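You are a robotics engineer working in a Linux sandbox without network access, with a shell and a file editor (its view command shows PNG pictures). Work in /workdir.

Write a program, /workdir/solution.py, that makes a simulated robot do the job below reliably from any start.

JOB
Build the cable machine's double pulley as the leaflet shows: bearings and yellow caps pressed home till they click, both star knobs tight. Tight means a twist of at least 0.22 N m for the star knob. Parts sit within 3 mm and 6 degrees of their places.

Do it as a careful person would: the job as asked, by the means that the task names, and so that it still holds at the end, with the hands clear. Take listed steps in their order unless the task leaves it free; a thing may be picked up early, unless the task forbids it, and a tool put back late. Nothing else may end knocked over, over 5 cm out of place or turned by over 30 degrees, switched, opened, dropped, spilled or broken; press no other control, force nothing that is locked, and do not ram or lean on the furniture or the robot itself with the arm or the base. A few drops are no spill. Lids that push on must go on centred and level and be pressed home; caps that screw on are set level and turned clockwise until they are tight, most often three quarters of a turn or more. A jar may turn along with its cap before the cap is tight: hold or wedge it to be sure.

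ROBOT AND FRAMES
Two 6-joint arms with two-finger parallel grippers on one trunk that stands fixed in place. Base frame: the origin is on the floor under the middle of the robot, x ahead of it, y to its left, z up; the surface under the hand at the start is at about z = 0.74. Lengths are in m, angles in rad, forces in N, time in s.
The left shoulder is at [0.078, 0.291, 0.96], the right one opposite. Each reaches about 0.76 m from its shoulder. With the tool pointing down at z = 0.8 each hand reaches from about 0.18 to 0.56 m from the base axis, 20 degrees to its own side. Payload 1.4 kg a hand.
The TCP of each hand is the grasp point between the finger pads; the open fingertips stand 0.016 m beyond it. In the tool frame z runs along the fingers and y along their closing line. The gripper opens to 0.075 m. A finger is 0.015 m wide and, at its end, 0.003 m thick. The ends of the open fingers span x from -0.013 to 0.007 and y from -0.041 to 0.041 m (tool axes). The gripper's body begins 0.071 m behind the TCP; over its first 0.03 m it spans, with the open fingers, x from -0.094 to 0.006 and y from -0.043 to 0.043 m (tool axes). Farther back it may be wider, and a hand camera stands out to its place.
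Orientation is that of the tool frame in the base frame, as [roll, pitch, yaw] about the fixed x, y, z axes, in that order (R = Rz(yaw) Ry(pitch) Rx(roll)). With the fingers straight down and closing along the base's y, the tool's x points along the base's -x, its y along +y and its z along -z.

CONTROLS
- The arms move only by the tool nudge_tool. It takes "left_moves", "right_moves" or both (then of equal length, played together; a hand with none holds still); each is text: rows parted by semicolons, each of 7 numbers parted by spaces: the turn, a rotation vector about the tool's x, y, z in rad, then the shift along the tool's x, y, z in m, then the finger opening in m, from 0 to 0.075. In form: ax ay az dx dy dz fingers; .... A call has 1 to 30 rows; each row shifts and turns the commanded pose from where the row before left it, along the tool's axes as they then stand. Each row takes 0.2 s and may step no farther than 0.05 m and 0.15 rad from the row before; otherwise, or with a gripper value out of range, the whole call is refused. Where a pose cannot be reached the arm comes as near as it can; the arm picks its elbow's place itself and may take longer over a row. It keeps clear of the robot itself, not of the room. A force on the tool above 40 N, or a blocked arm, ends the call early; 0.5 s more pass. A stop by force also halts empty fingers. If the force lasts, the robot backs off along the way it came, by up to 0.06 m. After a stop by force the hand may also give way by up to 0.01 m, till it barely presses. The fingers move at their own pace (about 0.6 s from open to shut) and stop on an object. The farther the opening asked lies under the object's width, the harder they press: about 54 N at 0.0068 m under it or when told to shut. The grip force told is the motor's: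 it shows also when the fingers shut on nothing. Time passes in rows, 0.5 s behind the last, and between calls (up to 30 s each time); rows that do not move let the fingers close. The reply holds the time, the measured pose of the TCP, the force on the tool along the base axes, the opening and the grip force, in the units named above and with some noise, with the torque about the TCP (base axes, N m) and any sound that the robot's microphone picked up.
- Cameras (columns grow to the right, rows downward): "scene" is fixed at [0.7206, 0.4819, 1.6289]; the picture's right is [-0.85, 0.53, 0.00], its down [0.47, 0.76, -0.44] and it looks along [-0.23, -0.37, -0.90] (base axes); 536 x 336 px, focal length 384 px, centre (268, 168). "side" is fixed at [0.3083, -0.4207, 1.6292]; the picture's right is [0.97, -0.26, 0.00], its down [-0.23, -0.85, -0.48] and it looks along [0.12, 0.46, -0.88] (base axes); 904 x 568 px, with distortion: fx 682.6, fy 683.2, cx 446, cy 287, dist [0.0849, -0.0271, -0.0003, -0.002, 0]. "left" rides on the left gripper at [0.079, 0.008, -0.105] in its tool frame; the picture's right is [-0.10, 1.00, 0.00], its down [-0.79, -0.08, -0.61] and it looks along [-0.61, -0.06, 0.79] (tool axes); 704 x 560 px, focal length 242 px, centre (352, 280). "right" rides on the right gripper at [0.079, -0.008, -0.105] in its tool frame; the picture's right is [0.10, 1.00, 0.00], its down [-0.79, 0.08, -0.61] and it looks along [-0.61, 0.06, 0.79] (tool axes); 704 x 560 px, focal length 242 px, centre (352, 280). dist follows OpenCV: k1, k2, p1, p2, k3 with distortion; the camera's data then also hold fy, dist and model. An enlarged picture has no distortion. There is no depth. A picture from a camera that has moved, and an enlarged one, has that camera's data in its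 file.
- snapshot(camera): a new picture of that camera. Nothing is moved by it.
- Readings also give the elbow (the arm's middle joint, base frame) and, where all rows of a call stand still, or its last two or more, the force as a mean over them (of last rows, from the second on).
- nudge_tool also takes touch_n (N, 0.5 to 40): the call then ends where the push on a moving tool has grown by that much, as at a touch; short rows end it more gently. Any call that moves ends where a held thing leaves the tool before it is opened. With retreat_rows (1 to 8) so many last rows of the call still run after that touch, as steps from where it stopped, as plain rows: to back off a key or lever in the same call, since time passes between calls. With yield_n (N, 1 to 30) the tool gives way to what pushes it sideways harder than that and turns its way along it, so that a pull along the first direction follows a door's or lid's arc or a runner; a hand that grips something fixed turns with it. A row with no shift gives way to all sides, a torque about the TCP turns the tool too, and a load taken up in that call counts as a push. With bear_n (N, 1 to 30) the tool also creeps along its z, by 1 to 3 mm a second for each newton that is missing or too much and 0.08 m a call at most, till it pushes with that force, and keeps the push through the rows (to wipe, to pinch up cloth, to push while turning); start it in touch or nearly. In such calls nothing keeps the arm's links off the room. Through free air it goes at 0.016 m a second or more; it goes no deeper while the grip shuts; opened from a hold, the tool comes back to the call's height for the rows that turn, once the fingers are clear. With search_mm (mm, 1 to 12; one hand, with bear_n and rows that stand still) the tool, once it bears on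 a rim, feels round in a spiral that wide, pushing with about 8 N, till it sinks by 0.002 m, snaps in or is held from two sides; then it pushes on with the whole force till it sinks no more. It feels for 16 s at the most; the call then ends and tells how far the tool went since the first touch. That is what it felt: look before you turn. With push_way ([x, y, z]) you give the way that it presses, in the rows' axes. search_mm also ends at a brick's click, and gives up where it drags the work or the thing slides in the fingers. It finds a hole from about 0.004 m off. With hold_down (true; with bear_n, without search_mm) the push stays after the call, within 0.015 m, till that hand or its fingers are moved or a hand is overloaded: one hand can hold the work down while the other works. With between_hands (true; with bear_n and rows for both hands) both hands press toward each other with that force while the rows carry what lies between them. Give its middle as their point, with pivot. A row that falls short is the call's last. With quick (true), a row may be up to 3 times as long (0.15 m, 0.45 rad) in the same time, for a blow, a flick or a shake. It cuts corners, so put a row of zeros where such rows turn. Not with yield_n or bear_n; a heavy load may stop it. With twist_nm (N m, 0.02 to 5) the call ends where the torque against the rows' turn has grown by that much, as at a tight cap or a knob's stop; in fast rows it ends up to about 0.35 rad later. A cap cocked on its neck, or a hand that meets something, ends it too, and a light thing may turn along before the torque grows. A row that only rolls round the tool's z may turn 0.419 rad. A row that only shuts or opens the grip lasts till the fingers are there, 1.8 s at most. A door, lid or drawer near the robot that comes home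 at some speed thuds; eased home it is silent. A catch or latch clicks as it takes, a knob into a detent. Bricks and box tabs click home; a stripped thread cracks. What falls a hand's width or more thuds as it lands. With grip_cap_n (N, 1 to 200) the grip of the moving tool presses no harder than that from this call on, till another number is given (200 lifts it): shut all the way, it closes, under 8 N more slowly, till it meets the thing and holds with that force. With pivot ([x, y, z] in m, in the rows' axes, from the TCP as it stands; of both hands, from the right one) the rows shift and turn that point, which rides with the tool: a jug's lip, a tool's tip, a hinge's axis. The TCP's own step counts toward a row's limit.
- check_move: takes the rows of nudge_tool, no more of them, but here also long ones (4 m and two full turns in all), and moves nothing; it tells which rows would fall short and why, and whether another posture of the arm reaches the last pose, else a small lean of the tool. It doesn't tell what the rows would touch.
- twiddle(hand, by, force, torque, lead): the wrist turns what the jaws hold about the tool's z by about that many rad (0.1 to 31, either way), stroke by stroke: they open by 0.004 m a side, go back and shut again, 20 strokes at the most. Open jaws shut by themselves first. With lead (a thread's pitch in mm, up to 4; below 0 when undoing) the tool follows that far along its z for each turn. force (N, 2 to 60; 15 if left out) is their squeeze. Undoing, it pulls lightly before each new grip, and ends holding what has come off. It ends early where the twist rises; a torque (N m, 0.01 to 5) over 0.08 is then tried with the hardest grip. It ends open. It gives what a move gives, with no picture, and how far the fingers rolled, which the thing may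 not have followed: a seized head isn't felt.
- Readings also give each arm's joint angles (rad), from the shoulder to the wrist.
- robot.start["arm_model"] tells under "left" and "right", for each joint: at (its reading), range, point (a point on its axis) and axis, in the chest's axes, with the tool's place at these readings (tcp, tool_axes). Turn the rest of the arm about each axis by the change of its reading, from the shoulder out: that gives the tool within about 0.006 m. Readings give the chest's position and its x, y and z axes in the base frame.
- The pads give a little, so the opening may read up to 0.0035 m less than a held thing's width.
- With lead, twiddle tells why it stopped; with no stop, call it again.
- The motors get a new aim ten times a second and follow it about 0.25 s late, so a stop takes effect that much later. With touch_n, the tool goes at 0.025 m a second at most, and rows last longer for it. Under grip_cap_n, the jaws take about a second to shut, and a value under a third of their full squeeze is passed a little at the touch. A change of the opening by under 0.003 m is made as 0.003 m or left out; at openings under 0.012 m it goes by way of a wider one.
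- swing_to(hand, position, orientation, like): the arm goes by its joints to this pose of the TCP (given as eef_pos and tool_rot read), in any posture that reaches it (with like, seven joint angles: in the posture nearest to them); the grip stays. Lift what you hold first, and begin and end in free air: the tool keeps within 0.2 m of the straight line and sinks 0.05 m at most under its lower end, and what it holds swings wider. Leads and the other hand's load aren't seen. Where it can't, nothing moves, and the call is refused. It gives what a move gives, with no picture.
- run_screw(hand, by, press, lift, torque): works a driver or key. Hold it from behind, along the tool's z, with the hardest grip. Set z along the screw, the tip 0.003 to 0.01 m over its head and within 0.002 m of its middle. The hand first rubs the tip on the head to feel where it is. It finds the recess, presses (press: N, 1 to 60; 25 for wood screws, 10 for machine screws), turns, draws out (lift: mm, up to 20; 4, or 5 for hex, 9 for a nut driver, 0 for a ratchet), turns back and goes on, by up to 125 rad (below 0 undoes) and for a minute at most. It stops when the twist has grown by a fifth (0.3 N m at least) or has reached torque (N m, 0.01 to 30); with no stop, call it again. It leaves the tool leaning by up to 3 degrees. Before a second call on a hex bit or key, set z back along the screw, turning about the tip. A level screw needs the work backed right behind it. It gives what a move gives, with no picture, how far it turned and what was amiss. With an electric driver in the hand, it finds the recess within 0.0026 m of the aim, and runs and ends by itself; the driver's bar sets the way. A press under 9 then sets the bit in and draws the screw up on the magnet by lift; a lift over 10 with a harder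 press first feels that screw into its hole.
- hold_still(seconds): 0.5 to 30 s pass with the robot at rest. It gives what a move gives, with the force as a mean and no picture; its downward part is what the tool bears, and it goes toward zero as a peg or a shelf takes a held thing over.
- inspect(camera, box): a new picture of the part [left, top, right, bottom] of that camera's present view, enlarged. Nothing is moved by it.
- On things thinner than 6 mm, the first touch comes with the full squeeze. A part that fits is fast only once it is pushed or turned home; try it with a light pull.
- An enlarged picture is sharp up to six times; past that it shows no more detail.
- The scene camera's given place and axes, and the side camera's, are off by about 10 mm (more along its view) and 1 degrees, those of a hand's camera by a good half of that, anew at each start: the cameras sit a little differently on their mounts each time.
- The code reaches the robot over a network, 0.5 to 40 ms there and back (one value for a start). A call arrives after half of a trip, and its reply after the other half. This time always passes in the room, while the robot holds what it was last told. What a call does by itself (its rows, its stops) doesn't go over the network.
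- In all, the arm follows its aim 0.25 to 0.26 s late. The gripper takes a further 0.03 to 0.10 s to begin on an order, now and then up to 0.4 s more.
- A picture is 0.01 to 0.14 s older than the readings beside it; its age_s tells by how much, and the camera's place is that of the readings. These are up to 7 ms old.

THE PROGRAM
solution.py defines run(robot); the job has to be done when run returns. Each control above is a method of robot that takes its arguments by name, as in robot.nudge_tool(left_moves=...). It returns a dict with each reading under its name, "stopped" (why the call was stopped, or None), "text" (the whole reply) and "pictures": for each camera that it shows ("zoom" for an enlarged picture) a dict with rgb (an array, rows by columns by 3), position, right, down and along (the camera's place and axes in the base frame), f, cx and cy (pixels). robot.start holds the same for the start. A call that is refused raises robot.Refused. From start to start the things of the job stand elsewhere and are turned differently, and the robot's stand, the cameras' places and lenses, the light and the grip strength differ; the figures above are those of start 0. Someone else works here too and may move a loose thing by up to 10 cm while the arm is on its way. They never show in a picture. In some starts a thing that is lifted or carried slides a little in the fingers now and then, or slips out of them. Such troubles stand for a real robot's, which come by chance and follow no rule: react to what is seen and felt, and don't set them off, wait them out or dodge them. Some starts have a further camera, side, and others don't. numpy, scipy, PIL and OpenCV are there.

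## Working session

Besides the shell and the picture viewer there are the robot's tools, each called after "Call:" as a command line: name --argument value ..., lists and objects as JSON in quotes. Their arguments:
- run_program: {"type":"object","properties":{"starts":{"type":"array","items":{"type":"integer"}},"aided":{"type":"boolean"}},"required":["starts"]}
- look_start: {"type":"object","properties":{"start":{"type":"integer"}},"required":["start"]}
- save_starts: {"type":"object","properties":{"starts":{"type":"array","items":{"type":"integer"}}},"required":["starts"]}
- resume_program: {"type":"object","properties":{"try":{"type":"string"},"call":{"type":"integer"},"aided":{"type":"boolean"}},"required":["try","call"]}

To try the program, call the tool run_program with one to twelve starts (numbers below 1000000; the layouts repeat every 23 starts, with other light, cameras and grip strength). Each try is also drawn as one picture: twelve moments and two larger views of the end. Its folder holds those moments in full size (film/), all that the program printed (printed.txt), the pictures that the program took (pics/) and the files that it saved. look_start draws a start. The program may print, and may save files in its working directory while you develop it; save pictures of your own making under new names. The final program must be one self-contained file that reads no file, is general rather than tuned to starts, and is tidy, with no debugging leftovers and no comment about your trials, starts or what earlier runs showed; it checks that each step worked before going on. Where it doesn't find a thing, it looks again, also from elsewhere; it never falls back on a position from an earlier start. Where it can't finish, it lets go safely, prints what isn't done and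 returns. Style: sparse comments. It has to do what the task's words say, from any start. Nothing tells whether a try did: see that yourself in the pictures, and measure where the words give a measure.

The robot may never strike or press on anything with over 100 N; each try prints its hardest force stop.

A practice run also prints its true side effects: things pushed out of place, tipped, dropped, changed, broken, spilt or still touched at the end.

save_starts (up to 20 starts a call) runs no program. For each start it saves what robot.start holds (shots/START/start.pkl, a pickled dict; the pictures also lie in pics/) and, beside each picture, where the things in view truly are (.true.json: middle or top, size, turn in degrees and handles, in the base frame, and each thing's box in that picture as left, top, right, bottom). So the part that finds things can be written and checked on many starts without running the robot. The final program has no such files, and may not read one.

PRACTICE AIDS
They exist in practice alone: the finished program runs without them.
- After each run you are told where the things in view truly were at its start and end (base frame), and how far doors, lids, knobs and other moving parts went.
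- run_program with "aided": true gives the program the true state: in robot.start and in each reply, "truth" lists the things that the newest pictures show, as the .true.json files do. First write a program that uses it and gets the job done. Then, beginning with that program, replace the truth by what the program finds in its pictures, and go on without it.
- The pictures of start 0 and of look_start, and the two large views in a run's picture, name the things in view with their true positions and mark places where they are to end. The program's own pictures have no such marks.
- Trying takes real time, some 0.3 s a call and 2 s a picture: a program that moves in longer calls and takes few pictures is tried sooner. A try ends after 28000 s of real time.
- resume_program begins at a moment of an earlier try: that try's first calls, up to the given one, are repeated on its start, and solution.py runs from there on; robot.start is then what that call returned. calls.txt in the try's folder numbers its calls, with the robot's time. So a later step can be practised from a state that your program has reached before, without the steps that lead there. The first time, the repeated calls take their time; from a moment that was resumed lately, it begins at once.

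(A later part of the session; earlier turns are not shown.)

View /workdir/pics/m.png

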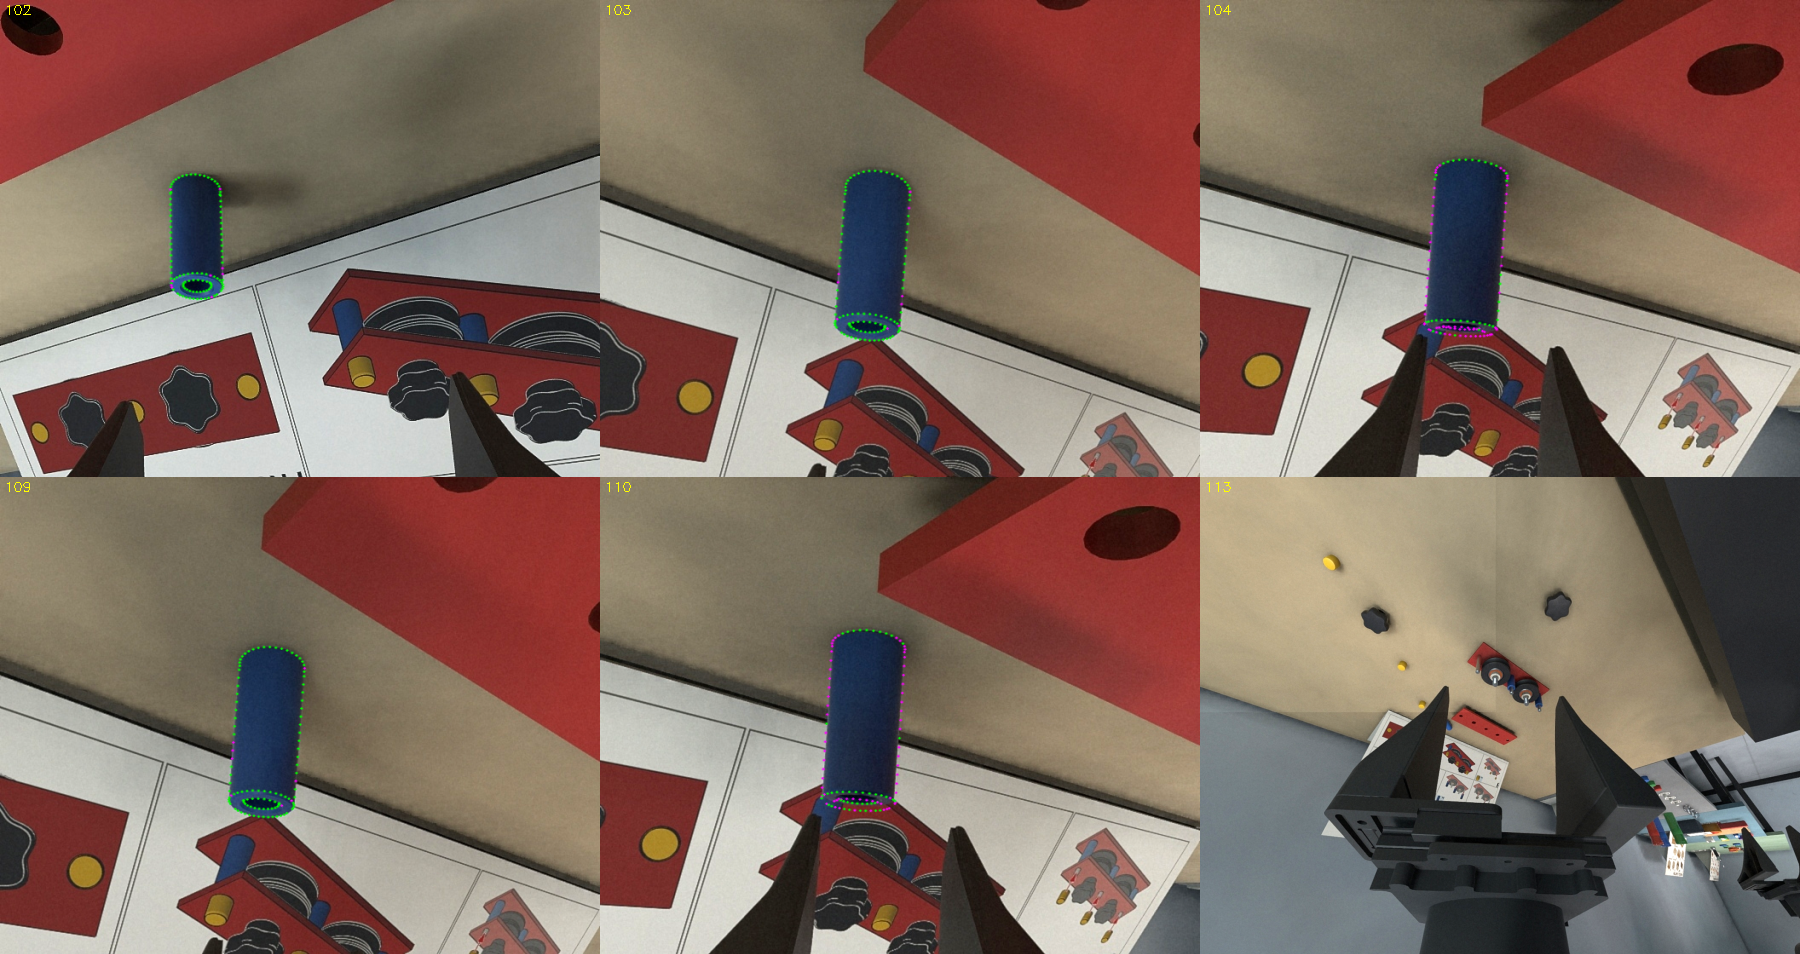

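```bash
cd /workdir/dev; ls; wc -l p1_core.py p2_vision.py p3_arm.py p4_table.py p5_job.py hooks.py e6.py; cat mk.sh; cat hooks.py; cat e6.py
```

```text
an1.py
an10.py
an11.py
an12.py
an2.py
an3.py
an4.py
an5.py
an6.py
an7.py
an8.py
an9.py
base0.py
cal1.pkl
cal1.py
cal2.py
cal3.py
cal4.pkl
cal4.py
cal5.py
cal6.py
calf.py
cp.py
dk.py
e1.py
e2.py
e3.py
e4.py
e5.py
e6.py
e7.py
ed.py
hooks.py
kin0.py
lay.py
lf.py
lib.py
mk.sh
mont.py
old_p5.txt
p1_core.py
p2_vision.py
p3_arm.py
p4_table.py
p5_job.py
plot.py
sh.py
st1.py
st2.py
st3.py
st4.py
st5.py
st6.py
st7.py
st8.py
t1.py
t10.py
t11.py
t12.py
t13.py
t14.py
t15.py
t2.py
t3.py
t4.py
t5.py
t6.py
t7.py
t8.py
t9.py
vis0.py
x1.py
   184 p1_core.py
   332 p2_vision.py
   268 p3_arm.py
   260 p4_table.py
   894 p5_job.py
    78 hooks.py
    24 e6.py
  2040 total
#!/bin/bash
# mk.sh [experiment files]: builds solution.py
cd /workdir/dev; cat $(ls p[1-9]_*.py) "$@" > ../solution.py; python3 -m py_compile ../solution.py && wc -l ../solution.py


# ================= development hooks
import pickle, time, sys, re, base64, traceback
np.set_printoptions(precision=4, suppress=True, linewidth=170)
LOG = []; PICS = []; CALLS = [0]; T0 = time.time()
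def f1(v, k=1e3): return '[' + ' '.join('%.1f' % x for x in np.ravel(v) * k) + ']'
_out = open('out.txt', 'w')
def log(*a):
    print('%d/%d' % (CALLS[0], len(PICS)), *a, file=_out); _out.flush()
class Counting:
    def __init__(s, r): s.r = r; s.start = r.start; s.Refused = r.Refused; s.time = 0
    def __getattr__(s, k):
        def f(**kw):
            try: r = getattr(s.r, k)(**kw)
            except s.Refused as e: log('   ! REFUSED', k, str(e)[:200]); raise
            finally: CALLS[0] += 1
            s.time = r.get('time', s.time)
            if k in ('nudge_tool', 'swing_to', 'twiddle'):
                extra = [l for l in r['text'].split('\n') if not re.match(r'(time|chest|stops so far|(left|right)(_| joints allow))', l)]
                if extra: log('   !', ' | '.join(extra)[:260])
            return r
        return f
_play = Arm.play
def _logged(self, aims, openings=None, **o):
    q0, a0 = self.q.copy(), self.aim.copy()
    try: _play(self, aims, openings, **o)
    finally:
        LOG.append(dict(side=self.side, q0=q0, a0=a0, aims=np.array(aims), q=self.q.copy(), w=self.width, g=self.opening, wrench=self.wrench, by=sys._getframe(1).f_code.co_name, call=CALLS[0], tool=self.tool()))
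Arm.play = _logged
_photograph = photograph
def photograph(robot, camera, T, at=None, zoom=1.0):
    v = _photograph(robot, camera, T, at, zoom); v.no = len(PICS)
    PICS.append(dict(side=camera, f=v.f, centre=v.centre, T=v.T, fits=[], call=CALLS[0]))
    cv2.imwrite('v%03d.jpg' % v.no, v.rgb[:, :, ::-1], [1, 97])
    return v
_panorama = panorama
def panorama(robot, camera, T, n):
    v = _panorama(robot, camera, T, n); v.no = len(PICS)
    PICS.append(dict(side=camera, f=v.f, centre=v.centre, T=v.T, fits=[], call=CALLS[0], panorama=n))
    cv2.imwrite('v%03d.jpg' % v.no, v.rgb[:, :, ::-1], [1, 97])
    return v
_assembly = assembly
def assembly(mounted, hiding=()):
    s = _assembly(mounted, hiding); s.__name__ = 'assembly'; s.parts = [[(p.kind.name, p.T) for p in g] for g in (mounted, hiding)]
    return s
_fit = View.fit
_names = lambda solids: next((k.name for k in NAMES.values() if k.solids is solids), None)
def _fitted(self, shape, T, sigma, reaches, prior=None, slack=0.2 * MM):
    m = _fit(self, shape, T, sigma, reaches, prior, slack)
    if hasattr(self, 'no'): PICS[self.no]['fits'].append(dict(shape=shape.__name__, parts=getattr(shape, 'parts', None), T0=T, T=m.T, quality=m.quality, count=m.count, sigma=sigma, reaches=reaches, screens=[(T, _names(s)) for T, s in self.screens], cam=self.T, hand=self.hand))
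    return m
View.fit = _fitted
NAMES = {'axle spacer': SPACER, 'cable sheave': SHEAVE, 'ball bearing': BEARING, 'guard sleeve': SLEEVE, 'star knob': KNOB, 'post cap': CAP, 'cover plate': COVER, 'axle plate': PLATE}
class _Pickler(pickle.Pickler):
    def persistent_id(s, o):
        if isinstance(o, Kind): return ('kind', o.name)
        if isinstance(o, Counting): return ('robot', 0)
        if isinstance(o, type) and globals().get(o.__name__) is o and o.__module__ == Job.__module__: return ('class', o.__name__)
def checkpoint(job):
    log('CHECKPOINT', len(job.mounted), 'sim %.0f real %.0f cpu %.0f' % (job.robot.time, time.time() - T0, time.process_time()))
    with open('cp%04d.pkl' % CALLS[0], 'wb') as f: _Pickler(f).dump((CALLS[0], job, job.robot.start['pictures']))
    dump()
def restore(robot, paths):
    class U(pickle.Unpickler):
        def persistent_load(s, p): return robot if p[0] == 'robot' else globals()[p[1]] if p[0] == 'class' else next(k for k in NAMES.values() if k.name == p[1])
    options = [U(open(p, 'rb')).load() for p in paths]
    CALLS[0], job, pictures = min(options, key=lambda o: sum(norm(fk(a.side, a.q)[:3, 3] - robot.start[a.side + '_eef_pos']) for a in o[1].arms))
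    robot.start = dict(robot.start, pictures=pictures)
    return job
def dump(): pickle.dump(dict(LOG=LOG, PICS=PICS), open('log.pkl', 'wb'))
def from_truth(job):
    T = job.robot.snapshot(camera='scene')['truth'] + job.robot.start['truth']; out = []
    for t in T:
        k = NAMES[t['name']]; c = t['centre']
        if not any(o.kind is k and norm(o.T[:2, 3] - c[:2]) < .005 for o in out):
            out.append(Thing(k, on_table(c[0], c[1], np.radians(t['yaw']) if k in (PLATE, COVER, KNOB) else 0, .014 if k is COVER else 0)))
    job.plate = [o for o in out if o.kind is PLATE][0]; job.loose = [o for o in out if o.kind is not PLATE]
RESUME=[]
STEP_SET={}
def run(robot):
  robot=Counting(robot)
  try:
    sel=STEP_SET.get(round(robot.start['left_eef_pos'][0],2))
    if sel:
        STEPS[:]=[STEPS[i] for i in sel]+[s for i,s in enumerate(STEPS) if i not in sel]
        _m=Job.mount
        def m(s,*a):
            if len(s.mounted)>=len(sel): s.finish();raise KeyError('enough')
            _m(s,*a)
        Job.mount=m
    if RESUME:
        job=restore(robot,RESUME)
        try:
            for step in STEPS[len(job.mounted):]: checkpoint(job);job.mount(*step)
        except Failed as e: log('FAILED',e)
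    else: job=Job(robot)
    work(job,robot)
    log('END',len(job.mounted),'sim %.0f real %.0f cpu %.0f' % (robot.time, time.time() - T0, time.process_time()))
  except Exception:
    log('CRASH',traceback.format_exc()[-1200:]);print('CRASH')
  finally: dump()
```

```bash
cd /workdir/dev; cat p1_core.py p4_table.py
```

```text
"""Builds the cable machine's double pulley with two soft arms and their hand cameras."""
from collections import Counter
from itertools import product

import cv2
import numpy as np
from scipy.spatial import cKDTree
from scipy.spatial.transform import Rotation

MM = 0.001
TABLE = 0.74
UP = np.array([0.0, 0.0, 1.0])


class Failed(Exception):
    """A step did not work."""


class Unseen(Failed):
    """The axle plate is not where it is looked for."""


# ---------------------------------------------------------------- geometry

def rx(a):
    c, s = np.cos(a), np.sin(a)
    return np.array([[1, 0, 0], [0, c, -s], [0, s, c]])


def ry(a):
    c, s = np.cos(a), np.sin(a)
    return np.array([[c, 0, s], [0, 1, 0], [-s, 0, c]])


def rz(a):
    c, s = np.cos(a), np.sin(a)
    return np.array([[c, -s, 0], [s, c, 0], [0, 0, 1]])


def turn(w):
    return Rotation.from_rotvec(w).as_matrix()


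def rotvec(R):
    return Rotation.from_matrix(R).as_rotvec()


def pose(R=np.eye(3), p=(0, 0, 0)):
    T = np.eye(4)
    T[:3, :3], T[:3, 3] = R, p
    return T


def inv(T):
    return pose(T[:3, :3].T, -T[:3, :3].T @ T[:3, 3])


def apply(T, points):
    return np.asarray(points) @ T[:3, :3].T + T[:3, 3]


def shifted(T, by):
    return pose(T[:3, :3], T[:3, 3] + by)


def changed(T, d):
    """T turned about its own origin by d[:3] and shifted by d[3:]."""
    return pose(turn(d[:3]) @ T[:3, :3], T[:3, 3] + d[3:])


def change(T, since):
    return np.r_[rotvec(T[:3, :3] @ since[:3, :3].T), T[:3, 3] - since[:3, 3]]


def on_table(x, y, yaw=0.0, height=0.0):
    return pose(rz(yaw), (x, y, TABLE + height))


def heading(T):
    return np.arctan2(T[1, 0], T[0, 0])


def wrap(a, period=2 * np.pi):
    return (a + period / 2) % period - period / 2


def norm(v):
    return np.linalg.norm(v, axis=-1)


# ---------------------------------------------------------------- kinematics

SIGN = {'left': 1, 'right': -1}
SHOULDER = {side: np.array([0.06, 0.3 * s, 0.96]) for side, s in SIGN.items()}
DOWN = np.diag([-1.0, 1.0, -1.0])
Q_LOW = np.array([-2.2, -1.2, 0.42, -1.47, 0.2, -1.99])
Q_HIGH = np.array([2.2, 1.95, 2.9, 1.47, 2.94, 1.99])


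def chain(side, q):
    """The tool's pose, and a point and the direction of each joint axis."""
    s = SIGN[side]
    A = rz(-s * q[0])
    upper = SHOULDER[side] + A @ [0.02, 0, 0]
    elbow = upper + A @ ry(q[1]) @ [0, 0, 0.264]
    fore = elbow + A @ ry(q[1] + q[2] - np.pi / 2) @ [0.245, 0, 0.06]
    B = A @ ry(q[1] + q[2] + q[3] - np.pi)
    wrist = fore + B @ [0, 0, -0.074]
    C = B @ rx(s * (q[4] - np.pi / 2))
    R = C @ rz(s * q[5]) @ DOWN
    points = np.array([SHOULDER[side], upper, elbow, fore, wrist, wrist])
    axes = np.array([-s * UP, A[:, 1], A[:, 1], A[:, 1], s * B[:, 0], s * C[:, 2]])
    return pose(R, wrist + R @ [0.044, 0, 0.1663]), points, axes


def fk(side, q):
    return chain(side, q)[0]


def jacobian(side, q, point=(0, 0, 0)):
    """Turn and shift of a point of the tool for each joint."""
    T, points, axes = chain(side, q)
    return np.c_[axes, np.cross(axes, apply(T, point) - points)].T


def ik(side, T):
    s = SIGN[side]
    W = apply(T, [-0.044, 0, -0.1663]) - SHOULDER[side]
    azimuth = np.arctan2(W[1], W[0])
    M = rz(-azimuth) @ T[:3, :3] @ DOWN
    pitch = np.arctan2(M[0, 2], M[2, 2])
    r = np.hypot(W[0], W[1]) - 0.02 + 0.074 * np.sin(pitch)
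    z = W[2] + 0.074 * np.cos(pitch)
    a, b = 0.264, np.hypot(0.245, 0.06)
    cosine = (r * r + z * z - a * a - b * b) / (2 * a * b)
    if abs(cosine) > 1:
        return None
    bend = np.arccos(cosine)
    upper = np.arctan2(r, z) - np.arctan2(b * np.sin(bend), a + b * cosine)
    elbow = bend + np.arctan2(0.06, 0.245)
    return np.array([-s * azimuth, upper, elbow, pitch - upper - elbow + np.pi,
                     np.pi / 2 - s * np.arcsin(np.clip(M[1, 2], -1, 1)), s * np.arctan2(M[1, 0], M[1, 1])])


def gravity_load(side, q):
    """Rough torque of the arm's own weight on each joint."""
    T, points, axes = chain(side, q)
    masses = ((1.2, (points[1] + points[2]) / 2, 2), (0.9, (points[2] + points[3]) / 2, 3),
              (0.45, points[3], 3), (0.8, apply(T, [-0.04, 0, -0.12]), 6))
    load = np.zeros(6)
    for mass, at, n in masses:
        lever = at - points[:n]
        load[:n] += 9.81 * mass * (axes[:n, 1] * lever[:, 0] - axes[:n, 0] * lever[:, 1])
    return load


def facing(yaw, tilt, roll=0.0):
    """Tool axes: fingers down, their tips swung toward yaw by tilt, closing across it."""
    return rz(yaw) @ rx(roll) @ ry(-tilt) @ DOWN


def bearing_from(side, p):
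    return np.arctan2(p[1] - SHOULDER[side][1], p[0] - SHOULDER[side][0])


def nominal_mount(side):
    s = SIGN[side]
    return pose(rz(0.098 * s) @ ry(-0.6587) @ rz(np.pi / 2), (0.0792, 0.0077 * s, -0.105))


# ---------------------------------------------------------------- the hand's shape

TIP = np.array([0.006, 0.0, 0.016])


def hand_distance(P, opening):
    """Lower bound of the distance from points (tool axes) to fingers and gripper body."""
    x, y, back = P[..., 0], np.abs(P[..., 1]), TIP[2] - P[..., 2]
    out = y - opening / 2
    thick = np.minimum(0.003 + np.maximum(0.16 * back, 0.42 * (back - 0.0135)), 0.024)
    finger = np.maximum.reduce([-back, back - 0.09, x - 0.0065, (-0.0045 - 0.86 * back - x) * 0.76,
                                -out, (out - thick) * 0.92])
    body = np.maximum.reduce([0.087 - back, back - 0.26, x - 0.0065, -0.094 - x, y - 0.046])
    return np.minimum(finger, body)


# ---------------------------------------------------------------- things

def column(r, z0, z1, x=0.0):
    a = np.linspace(0, 2 * np.pi, max(10, int(r * 1200)), endpoint=False)
    return np.array([[x + r * np.cos(t), r * np.sin(t), z] for t in a for z in np.linspace(z1, z0, 2 + int((z1 - z0) / 0.007))])


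def sheet(z):
    return np.array([[x, y, z] for x in np.linspace(-HALF_LENGTH, HALF_LENGTH, 32) for y in np.linspace(-HALF_WIDTH, HALF_WIDTH, 5)])


def squares(radius, step):
    a = np.arange(-radius, radius + step / 2, step)
    return np.array([[x, y, 0] for x in a for y in a])


class Kind:
    """A kind of part: its edge model, its number, its size in mm, where it is gripped and its weight in N."""

    def __init__(self, name, shape, count, radius, height, grip_height, width=None, weight=0.0, points=None):
        self.name, self.shape, self.count, self.weight = name, shape, count, weight
        self.radius, self.height = radius * MM, height * MM
        self.grip_height, self.width = grip_height * MM, (width or 2 * radius) * MM
        self.points = column(self.radius, 0, self.height) if points is None else points
        self.solids = shape(UP)[1]

    def poses(self, T):
        """T and the turns of it that may fit better."""
        return turned(T, 0.53, 0.13) if self is KNOB else turned(T, 0.1, 0.03) if self is COVER else [T]


SPACER = Kind('spacer', spacer_shape, 4, 9.5, 8, 0)
SHEAVE = Kind('sheave', sheave_shape, 2, 29, 18, 0, weight=0.5)
BEARING = Kind('bearing', bearing_shape, 2, 15, 9, 0, weight=0.3)
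SLEEVE = Kind('sleeve', sleeve_shape, 3, 8, 35, 22)
KNOB = Kind('star knob', knob_shape, 2, 19.8, 24, 12.5, 39, 0.3)
CAP = Kind('cap', cap_shape, 3, 7.45, 13.5, 2)
COVER = Kind('cover plate', cover_shape, 1, 96, 5, 0, 56, 3.9, sheet(5 * MM))
PLATE = Kind('axle plate', plate_shape, 1, 96, 60, 36, 8, 4.4, np.vstack(
    [sheet(PLATE_TOP)] + [column(5 * MM, 0, AXLE_TOP, x) for x in AXLES] + [column(4 * MM, 0, POST_TOP, x) for x in POSTS]))
LEAFLET = Kind('leaflet', leaflet_shape, 1, 210, 259, 0, points=np.array(
    [up * LEAFLET_TOP + [0, y, 0] for up in np.linspace(0, 1, 21) for y in np.linspace(-0.21, 0.21, 29)]))
BLOCKS = Kind('blocks', cover_shape, 1, 96, 14, 0, points=sheet(14 * MM))

# The leaflet's steps: the part, its post, and the height of its underside when it is home.
STEPS = [(kind, x, seat * MM) for kind, posts, seat in (
    (SPACER, AXLES, 4), (SHEAVE, AXLES, 12), (BEARING, AXLES, 21), (SPACER, AXLES, 30), (SLEEVE, POSTS, 4),
    (COVER, (0.0,), 39), (KNOB, AXLES, 44), (CAP, POSTS, 44)) for x in posts]


class Thing:
    def __init__(self, kind, T, propped=False):
        self.kind, self.T, self.propped = kind, T, propped

    def points(self):
        return apply(self.T, self.kind.points)


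def assembly(mounted, hiding=()):
    """The axle plate's shape with the parts on it; those on top add their edges, the hiding ones never."""
    def shape(eye):
        edges, solids = plate_shape(eye)
        for part in (*mounted, *hiding):
            back = inv(part.T)
            solids += [lambda P, margin, back=back, contains=contains: contains(apply(back, P), margin) for contains in part.kind.solids]
            if part in mounted and part.kind in (COVER, KNOB, CAP):
                E = np.vstack(part.kind.shape(apply(back, eye))[0][:-5 if part.kind is COVER else None])[::1 if part.kind is COVER else 4]
                edges.append(np.c_[apply(part.T, E[:, :3]), E[:, 3:6] @ back[:3, :3], E[:, 6:9] @ back[:3, :3], E[:, 9:]])
        return edges, solids
    return shape


LENS = np.array([0.084, 0.0, -0.111])
HULL = np.array([LENS, TIP] + [[x, y, z] for x in (-0.094, -0.044, 0.006) for y in (-0.046, 0.046) for z in (-0.071, -0.12, -0.17)]
                + [[x, y, -0.03] for x in (-0.044, 0.006) for y in (-0.046, 0.046)])


def off_deck(P):
    """How far a place on the table is from the robot's deck."""
    return np.maximum(P[..., 0] - 0.17, np.abs(P[..., 1]) - 0.43)


def deck_room(T):
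    """Room between the hand and the zone round the robot's deck that it keeps out of."""
    P = apply(T, HULL)
    out = np.c_[P[:, 0] - 0.17, np.abs(P[:, 1]) - 0.43, P[:, 2] - 0.86]
    return np.min(norm(np.maximum(out, 0)) + np.minimum(out.max(1), 0) - 0.028 * (np.arange(len(P)) == 0)) - 0.014


def clearance(T, opening, obstacles):
    """Room between the hand with its camera and the obstacle points, the deck and, for its rear, the table."""
    P = apply(inv(T), obstacles[norm(obstacles - T[:3, 3]) < 0.3])
    return min(hand_distance(P, opening).min(initial=1), norm(P - LENS).min(initial=1) - 0.028, deck_room(T),
               apply(T, HULL[HULL[:, 2] < 0])[:, 2].min() - TABLE - 0.02)


def strain(q):
    """The cost of working with the elbow nearly straight."""
    return 3 * max(0.0, 1.0 - q[2])


def gripping(point, yaw, tilt, reach_in=None):
    """The tool pose with the fingers' low corner level with a point and their pads beside it."""
    R, back = facing(yaw, tilt), max(0.0, -np.sin(tilt))
    reach_in = 0.0048 * np.cos(2 * tilt) + 0.01 * back if reach_in is None else reach_in
    return pose(R, point - rz(yaw) @ [reach_in, 0, -0.01 * back] - R @ TIP)


class Grasp:
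    """A way to grip a thing; yaw counts from the thing's own heading."""

    def __init__(self, arm, thing, yaw, tilt):
        self.arm, self.thing, self.yaw, self.tilt = arm, thing, yaw, tilt
        kind = thing.kind
        self.by_holes = kind is COVER and abs(np.sin(yaw)) > 0.7
        self.width, self.height = (0.0713, 0.001) if self.by_holes else (kind.width, kind.grip_height - 0.005 * thing.propped)
        self.over = kind.height - self.height + 0.007
        self.gape = min(OPEN, self.width + 0.012)

    def tool(self, lift=0.0, T=None):
        T = self.thing.T if T is None else T
        return gripping(T[:3, 3] + UP * (self.height + lift), heading(T) + self.yaw, self.tilt)

    def short(self):
        """How far the fingertips still are above their place."""
        return apply(self.arm.tool(), TIP)[2] - apply(self.tool(), TIP)[2]

    def cost(self, obstacles, T=None, least_bend=0.0):
        """How awkward this grip is with the thing at T; infinite where it cannot be made."""
        low, high = self.tool(0, T), self.tool(0.035, T)
        q = self.arm.solve(low, 0.05)
        if q is None or q[2] < least_bend or self.arm.solve(high, 0.02) is None:
            return np.inf
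        room = min(clearance(at, opening, obstacles)
                   for at, opening in ((low, self.width), (low, self.gape), (high, self.gape)))
        if room < 0.003:
            return np.inf
        return 0.4 * abs(q[5]) + abs(self.tilt - 0.35) + 150 * max(0.0, 0.013 - room) + strain(q)


def locate(view, shape, poses, shifts, step, sigma):
    """The best fit of a shape among these poses and their shifts, which lie a step apart."""
    scores = np.array([view.search(shape, T, shifts, step) for T in poses])
    i, j = np.unravel_index(scores.argmax(), scores.shape)
    return view.fit(shape, shifted(poses[i], shifts[j]), sigma, [2.5 * step, 0.0012, 0.0006, 0.0004])


def turned(T, span, step):
    """T turned about the upright through it, in steps up to a span either way."""
    return [changed(T, np.r_[0, 0, k * step, 0, 0, 0]) for k in range(-int(span / step), int(span / step) + 1)]


# ---------------------------------------------------------------- finding things

class Ground:
    """A view laid flat on the table, with the places that have the table's tint."""
    CELL, LEVEL = 0.002, 0.008
    X, Y = np.arange(-0.1, 1.0, CELL), np.arange(-1.0, 1.0, CELL)
    # How each kind stands out (in brightness, redness, yellowness), by how much at least, at what height, and its bore.
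    LOOKS = {SHEAVE: ((-1, 0, -1), 0.1, 0.012, 0.016), SLEEVE: ((0, -1, -1), 0.15, 0.019, 0), CAP: ((0, 0, 1), 0.1, 0.008, 0),
             KNOB: ((-1, 0, -1), 0.1, 0.018, 0), BEARING: ((0, 2, -1), 0.08, 0.009, 0.007), SPACER: ((1, 0, -0.5), 0.05, 0.008, 0.0055)}

    def __init__(self, view, lean=0.003):
        self.view, self.sigma = view, [lean, lean, 0.3, 0.02, 0.02, 0.002]
        x, y = np.meshgrid(self.X, self.Y, indexing='ij')
        self.cells = np.dstack([x, y, np.full_like(x, TABLE + self.LEVEL)])
        r, g, b = cv2.split(np.log(sample(cv2.GaussianBlur(view.rgb, (0, 0), 1), view.project(self.cells)) + np.float32(8)))
        self.colour = cv2.merge([(r + g + b) / 3, r - g, g - b])
        shown = view.shows(self.cells) & (norm(self.cells - view.T[:3, 3]) < 2.2 * (view.T[2, 3] - TABLE))
        self.near = np.min([norm(self.cells[..., :2] - at[:2]) for at in SHOULDER.values()], axis=0) < 0.76
        self.near &= off_deck(self.cells) > 0.01
        middle = self.colour[shown & self.near]
        warmth = middle[:, 1] + middle[:, 2]
        self.tint = np.median(middle[warmth > np.percentile(warmth, 80) - 0.08], axis=0)
        self.colour = (self.colour - self.tint) * shown[..., None]
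        self.top = shown & (norm(self.colour[..., 1:]) < 0.1) & (self.colour[..., 0] > -1)

    @classmethod
    def cell(cls, P):
        return tuple(np.clip(np.round((P[..., k] - axis[0]) / cls.CELL).astype(int), 0, len(axis) - 1)
                     for k, axis in enumerate((cls.X, cls.Y)))

    def response(self, look, distance, reach, sectors=1):
        """How well a patch, given by the distance from its edge, stands out from the table on nearly all sides."""
        a = np.arange(-int(reach / self.CELL), int(reach / self.CELL) + 1) * self.CELL
        x, y = np.meshgrid(a, a, indexing='ij')
        d, sector = distance(x, y), (np.arctan2(y, x) + 4) // (2 * np.pi / sectors) % sectors

        def mean(image, where):
            return cv2.filter2D(np.float32(image), -1, np.float32(where / where.sum()))

        image, on_top = self.colour @ np.float32(look), mean(self.top, (d > 0.008) & (d < 0.024)) > 0.35
        contrast = [mean(image, (d < 0) & (sector == k)) - mean(image, (d > 0.002) & (d < 0.01) & (sector == k)) for k in range(sectors)]
        return np.sort(contrast, axis=0)[sectors // 6] * (on_top & self.near)

    def best_spots(self, response, least, radius, known):
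        """The peaks of a response, strongest first, that no known thing accounts for."""
        size = 2 * int(radius / self.CELL) + 1
        peaks = (response >= cv2.dilate(response, np.ones((size, size), np.uint8))) & (response > least)
        return sorted(map(tuple, np.argwhere(peaks & ~self.taken(known, 2))), key=lambda spot: -response[spot])

    def taken(self, things, border):
        """The cells that show these things."""
        mask = np.zeros(self.top.shape, np.uint8)
        for thing in things:
            image = np.array([self.view.along_ray(p, self.LEVEL) for p in thing.points()])
            hull = cv2.convexHull(np.int32(self.cell(image)).T[:, ::-1].copy())
            cv2.fillConvexPoly(mask, hull, 1)
            cv2.polylines(mask, [hull], True, 1, 2 * border + 1)
        return mask > 0

    def slabs(self, shape, height, red_height, known, like=0.0):
        """Good fits of a plate's shape at the red patches, with headings near a given one."""
        def slab_at(yaw):
            c, s = np.cos(yaw), np.sin(yaw)
            return lambda x, y: np.maximum(np.abs(c * x + s * y) - HALF_LENGTH, np.abs(c * y - s * x) - HALF_WIDTH)

        yaws, matches = like + np.radians(np.arange(-90, 90, 6)), []
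        responses = np.array([self.response((0, 1, 0), slab_at(yaw), 0.125) for yaw in yaws])
        for spot in self.best_spots(responses.max(0), 0.1, 0.03, known)[:4]:
            T = on_table(*self.view.along_ray(self.cells[spot], red_height)[:2], yaws[responses[:, spot[0], spot[1]].argmax()], height)
            match = locate(self.view, shape, turned(T, 0.11, 0.025), squares(0.026, 0.002), 0.002, self.sigma)
            log('   slab', f1(match.T[:2, 3]), 'r %.2f q %.2f n %d' % (responses.max(0)[spot], match.quality, match.count))
            if match.quality > 0.45 and match.count > 60:
                matches.append(Match(on_table(*match.T[:2, 3], heading(match.T), height), quality=match.quality))
        return matches

    def leaflet(self, cover):
        """The leaflet, which stands behind the cover."""
        yaw = heading(cover.T) + np.pi / 2
        yaw += np.pi * (rz(yaw)[:2, 0] @ cover.T[:2, 3] < 0)
        poses = turned(on_table(*cover.T[:2, 3], yaw) @ pose(p=(0.12, 0, 0)), 0.3, 0.02)
        shifts = np.array([[x, y, 0] for x in np.arange(-0.12, 0.14, 0.004) for y in np.arange(-0.28, 0.28, 0.004)]) @ rz(yaw).T
        match = locate(self.view, leaflet_shape, poses, shifts, 0.004, [0.03, 0.03, 0.1, 0.02, 0.02, 0.003])
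        log('   leaflet', f1(change(match.T, cover.T)), 'q %.2f n %d' % (match.quality, match.count))
        return [Thing(LEAFLET, match.T)] if match.quality > 0.4 else []

    def small_things(self, counts, known, least_quality):
        """So many small parts of each kind at the most, besides the known things."""
        found = []
        for kind, (look, least, height, bore) in self.LOOKS.items():
            if not counts.get(kind):
                continue
            middle, matches = (kind.radius + (bore or -kind.radius)) / 2, []
            response = self.response(look, lambda x, y: np.abs(np.hypot(x, y) - middle) + middle - kind.radius, kind.radius + 0.025, 6)
            for spot in self.best_spots(response, least, kind.radius + 0.004, known + found)[:counts[kind] + 10]:
                poses = kind.poses(on_table(*self.view.along_ray(self.cells[spot], height)[:2]))
                match = locate(self.view, kind.shape, poses, squares(0.006 + 0.3 * kind.height, 0.001), 0.001, self.sigma)
                if match.quality > 0.4: log('   cand', kind.name, f1(match.T[:2, 3]), 'r %.2f q %.2f n %d' % (response[spot], match.quality, match.count))
                if match.quality > least_quality and match.count > 35:
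                    matches.append((match.quality + min(0.6, response[spot]),
                                    Thing(kind, on_table(*match.T[:2, 3], heading(match.T) if kind is KNOB else 0))))
            for score, thing in sorted(matches, key=lambda entry: -entry[0]):
                alike = [other for other in known + found if other.kind is kind]
                if (score > 0.8 and sum(other.kind is kind for other in found) < counts[kind]
                        and all(norm(other.T[:2, 3] - thing.T[:2, 3]) > (0.015 if other in found else 0.03) for other in alike)):
                    found.append(thing)
        return found
```

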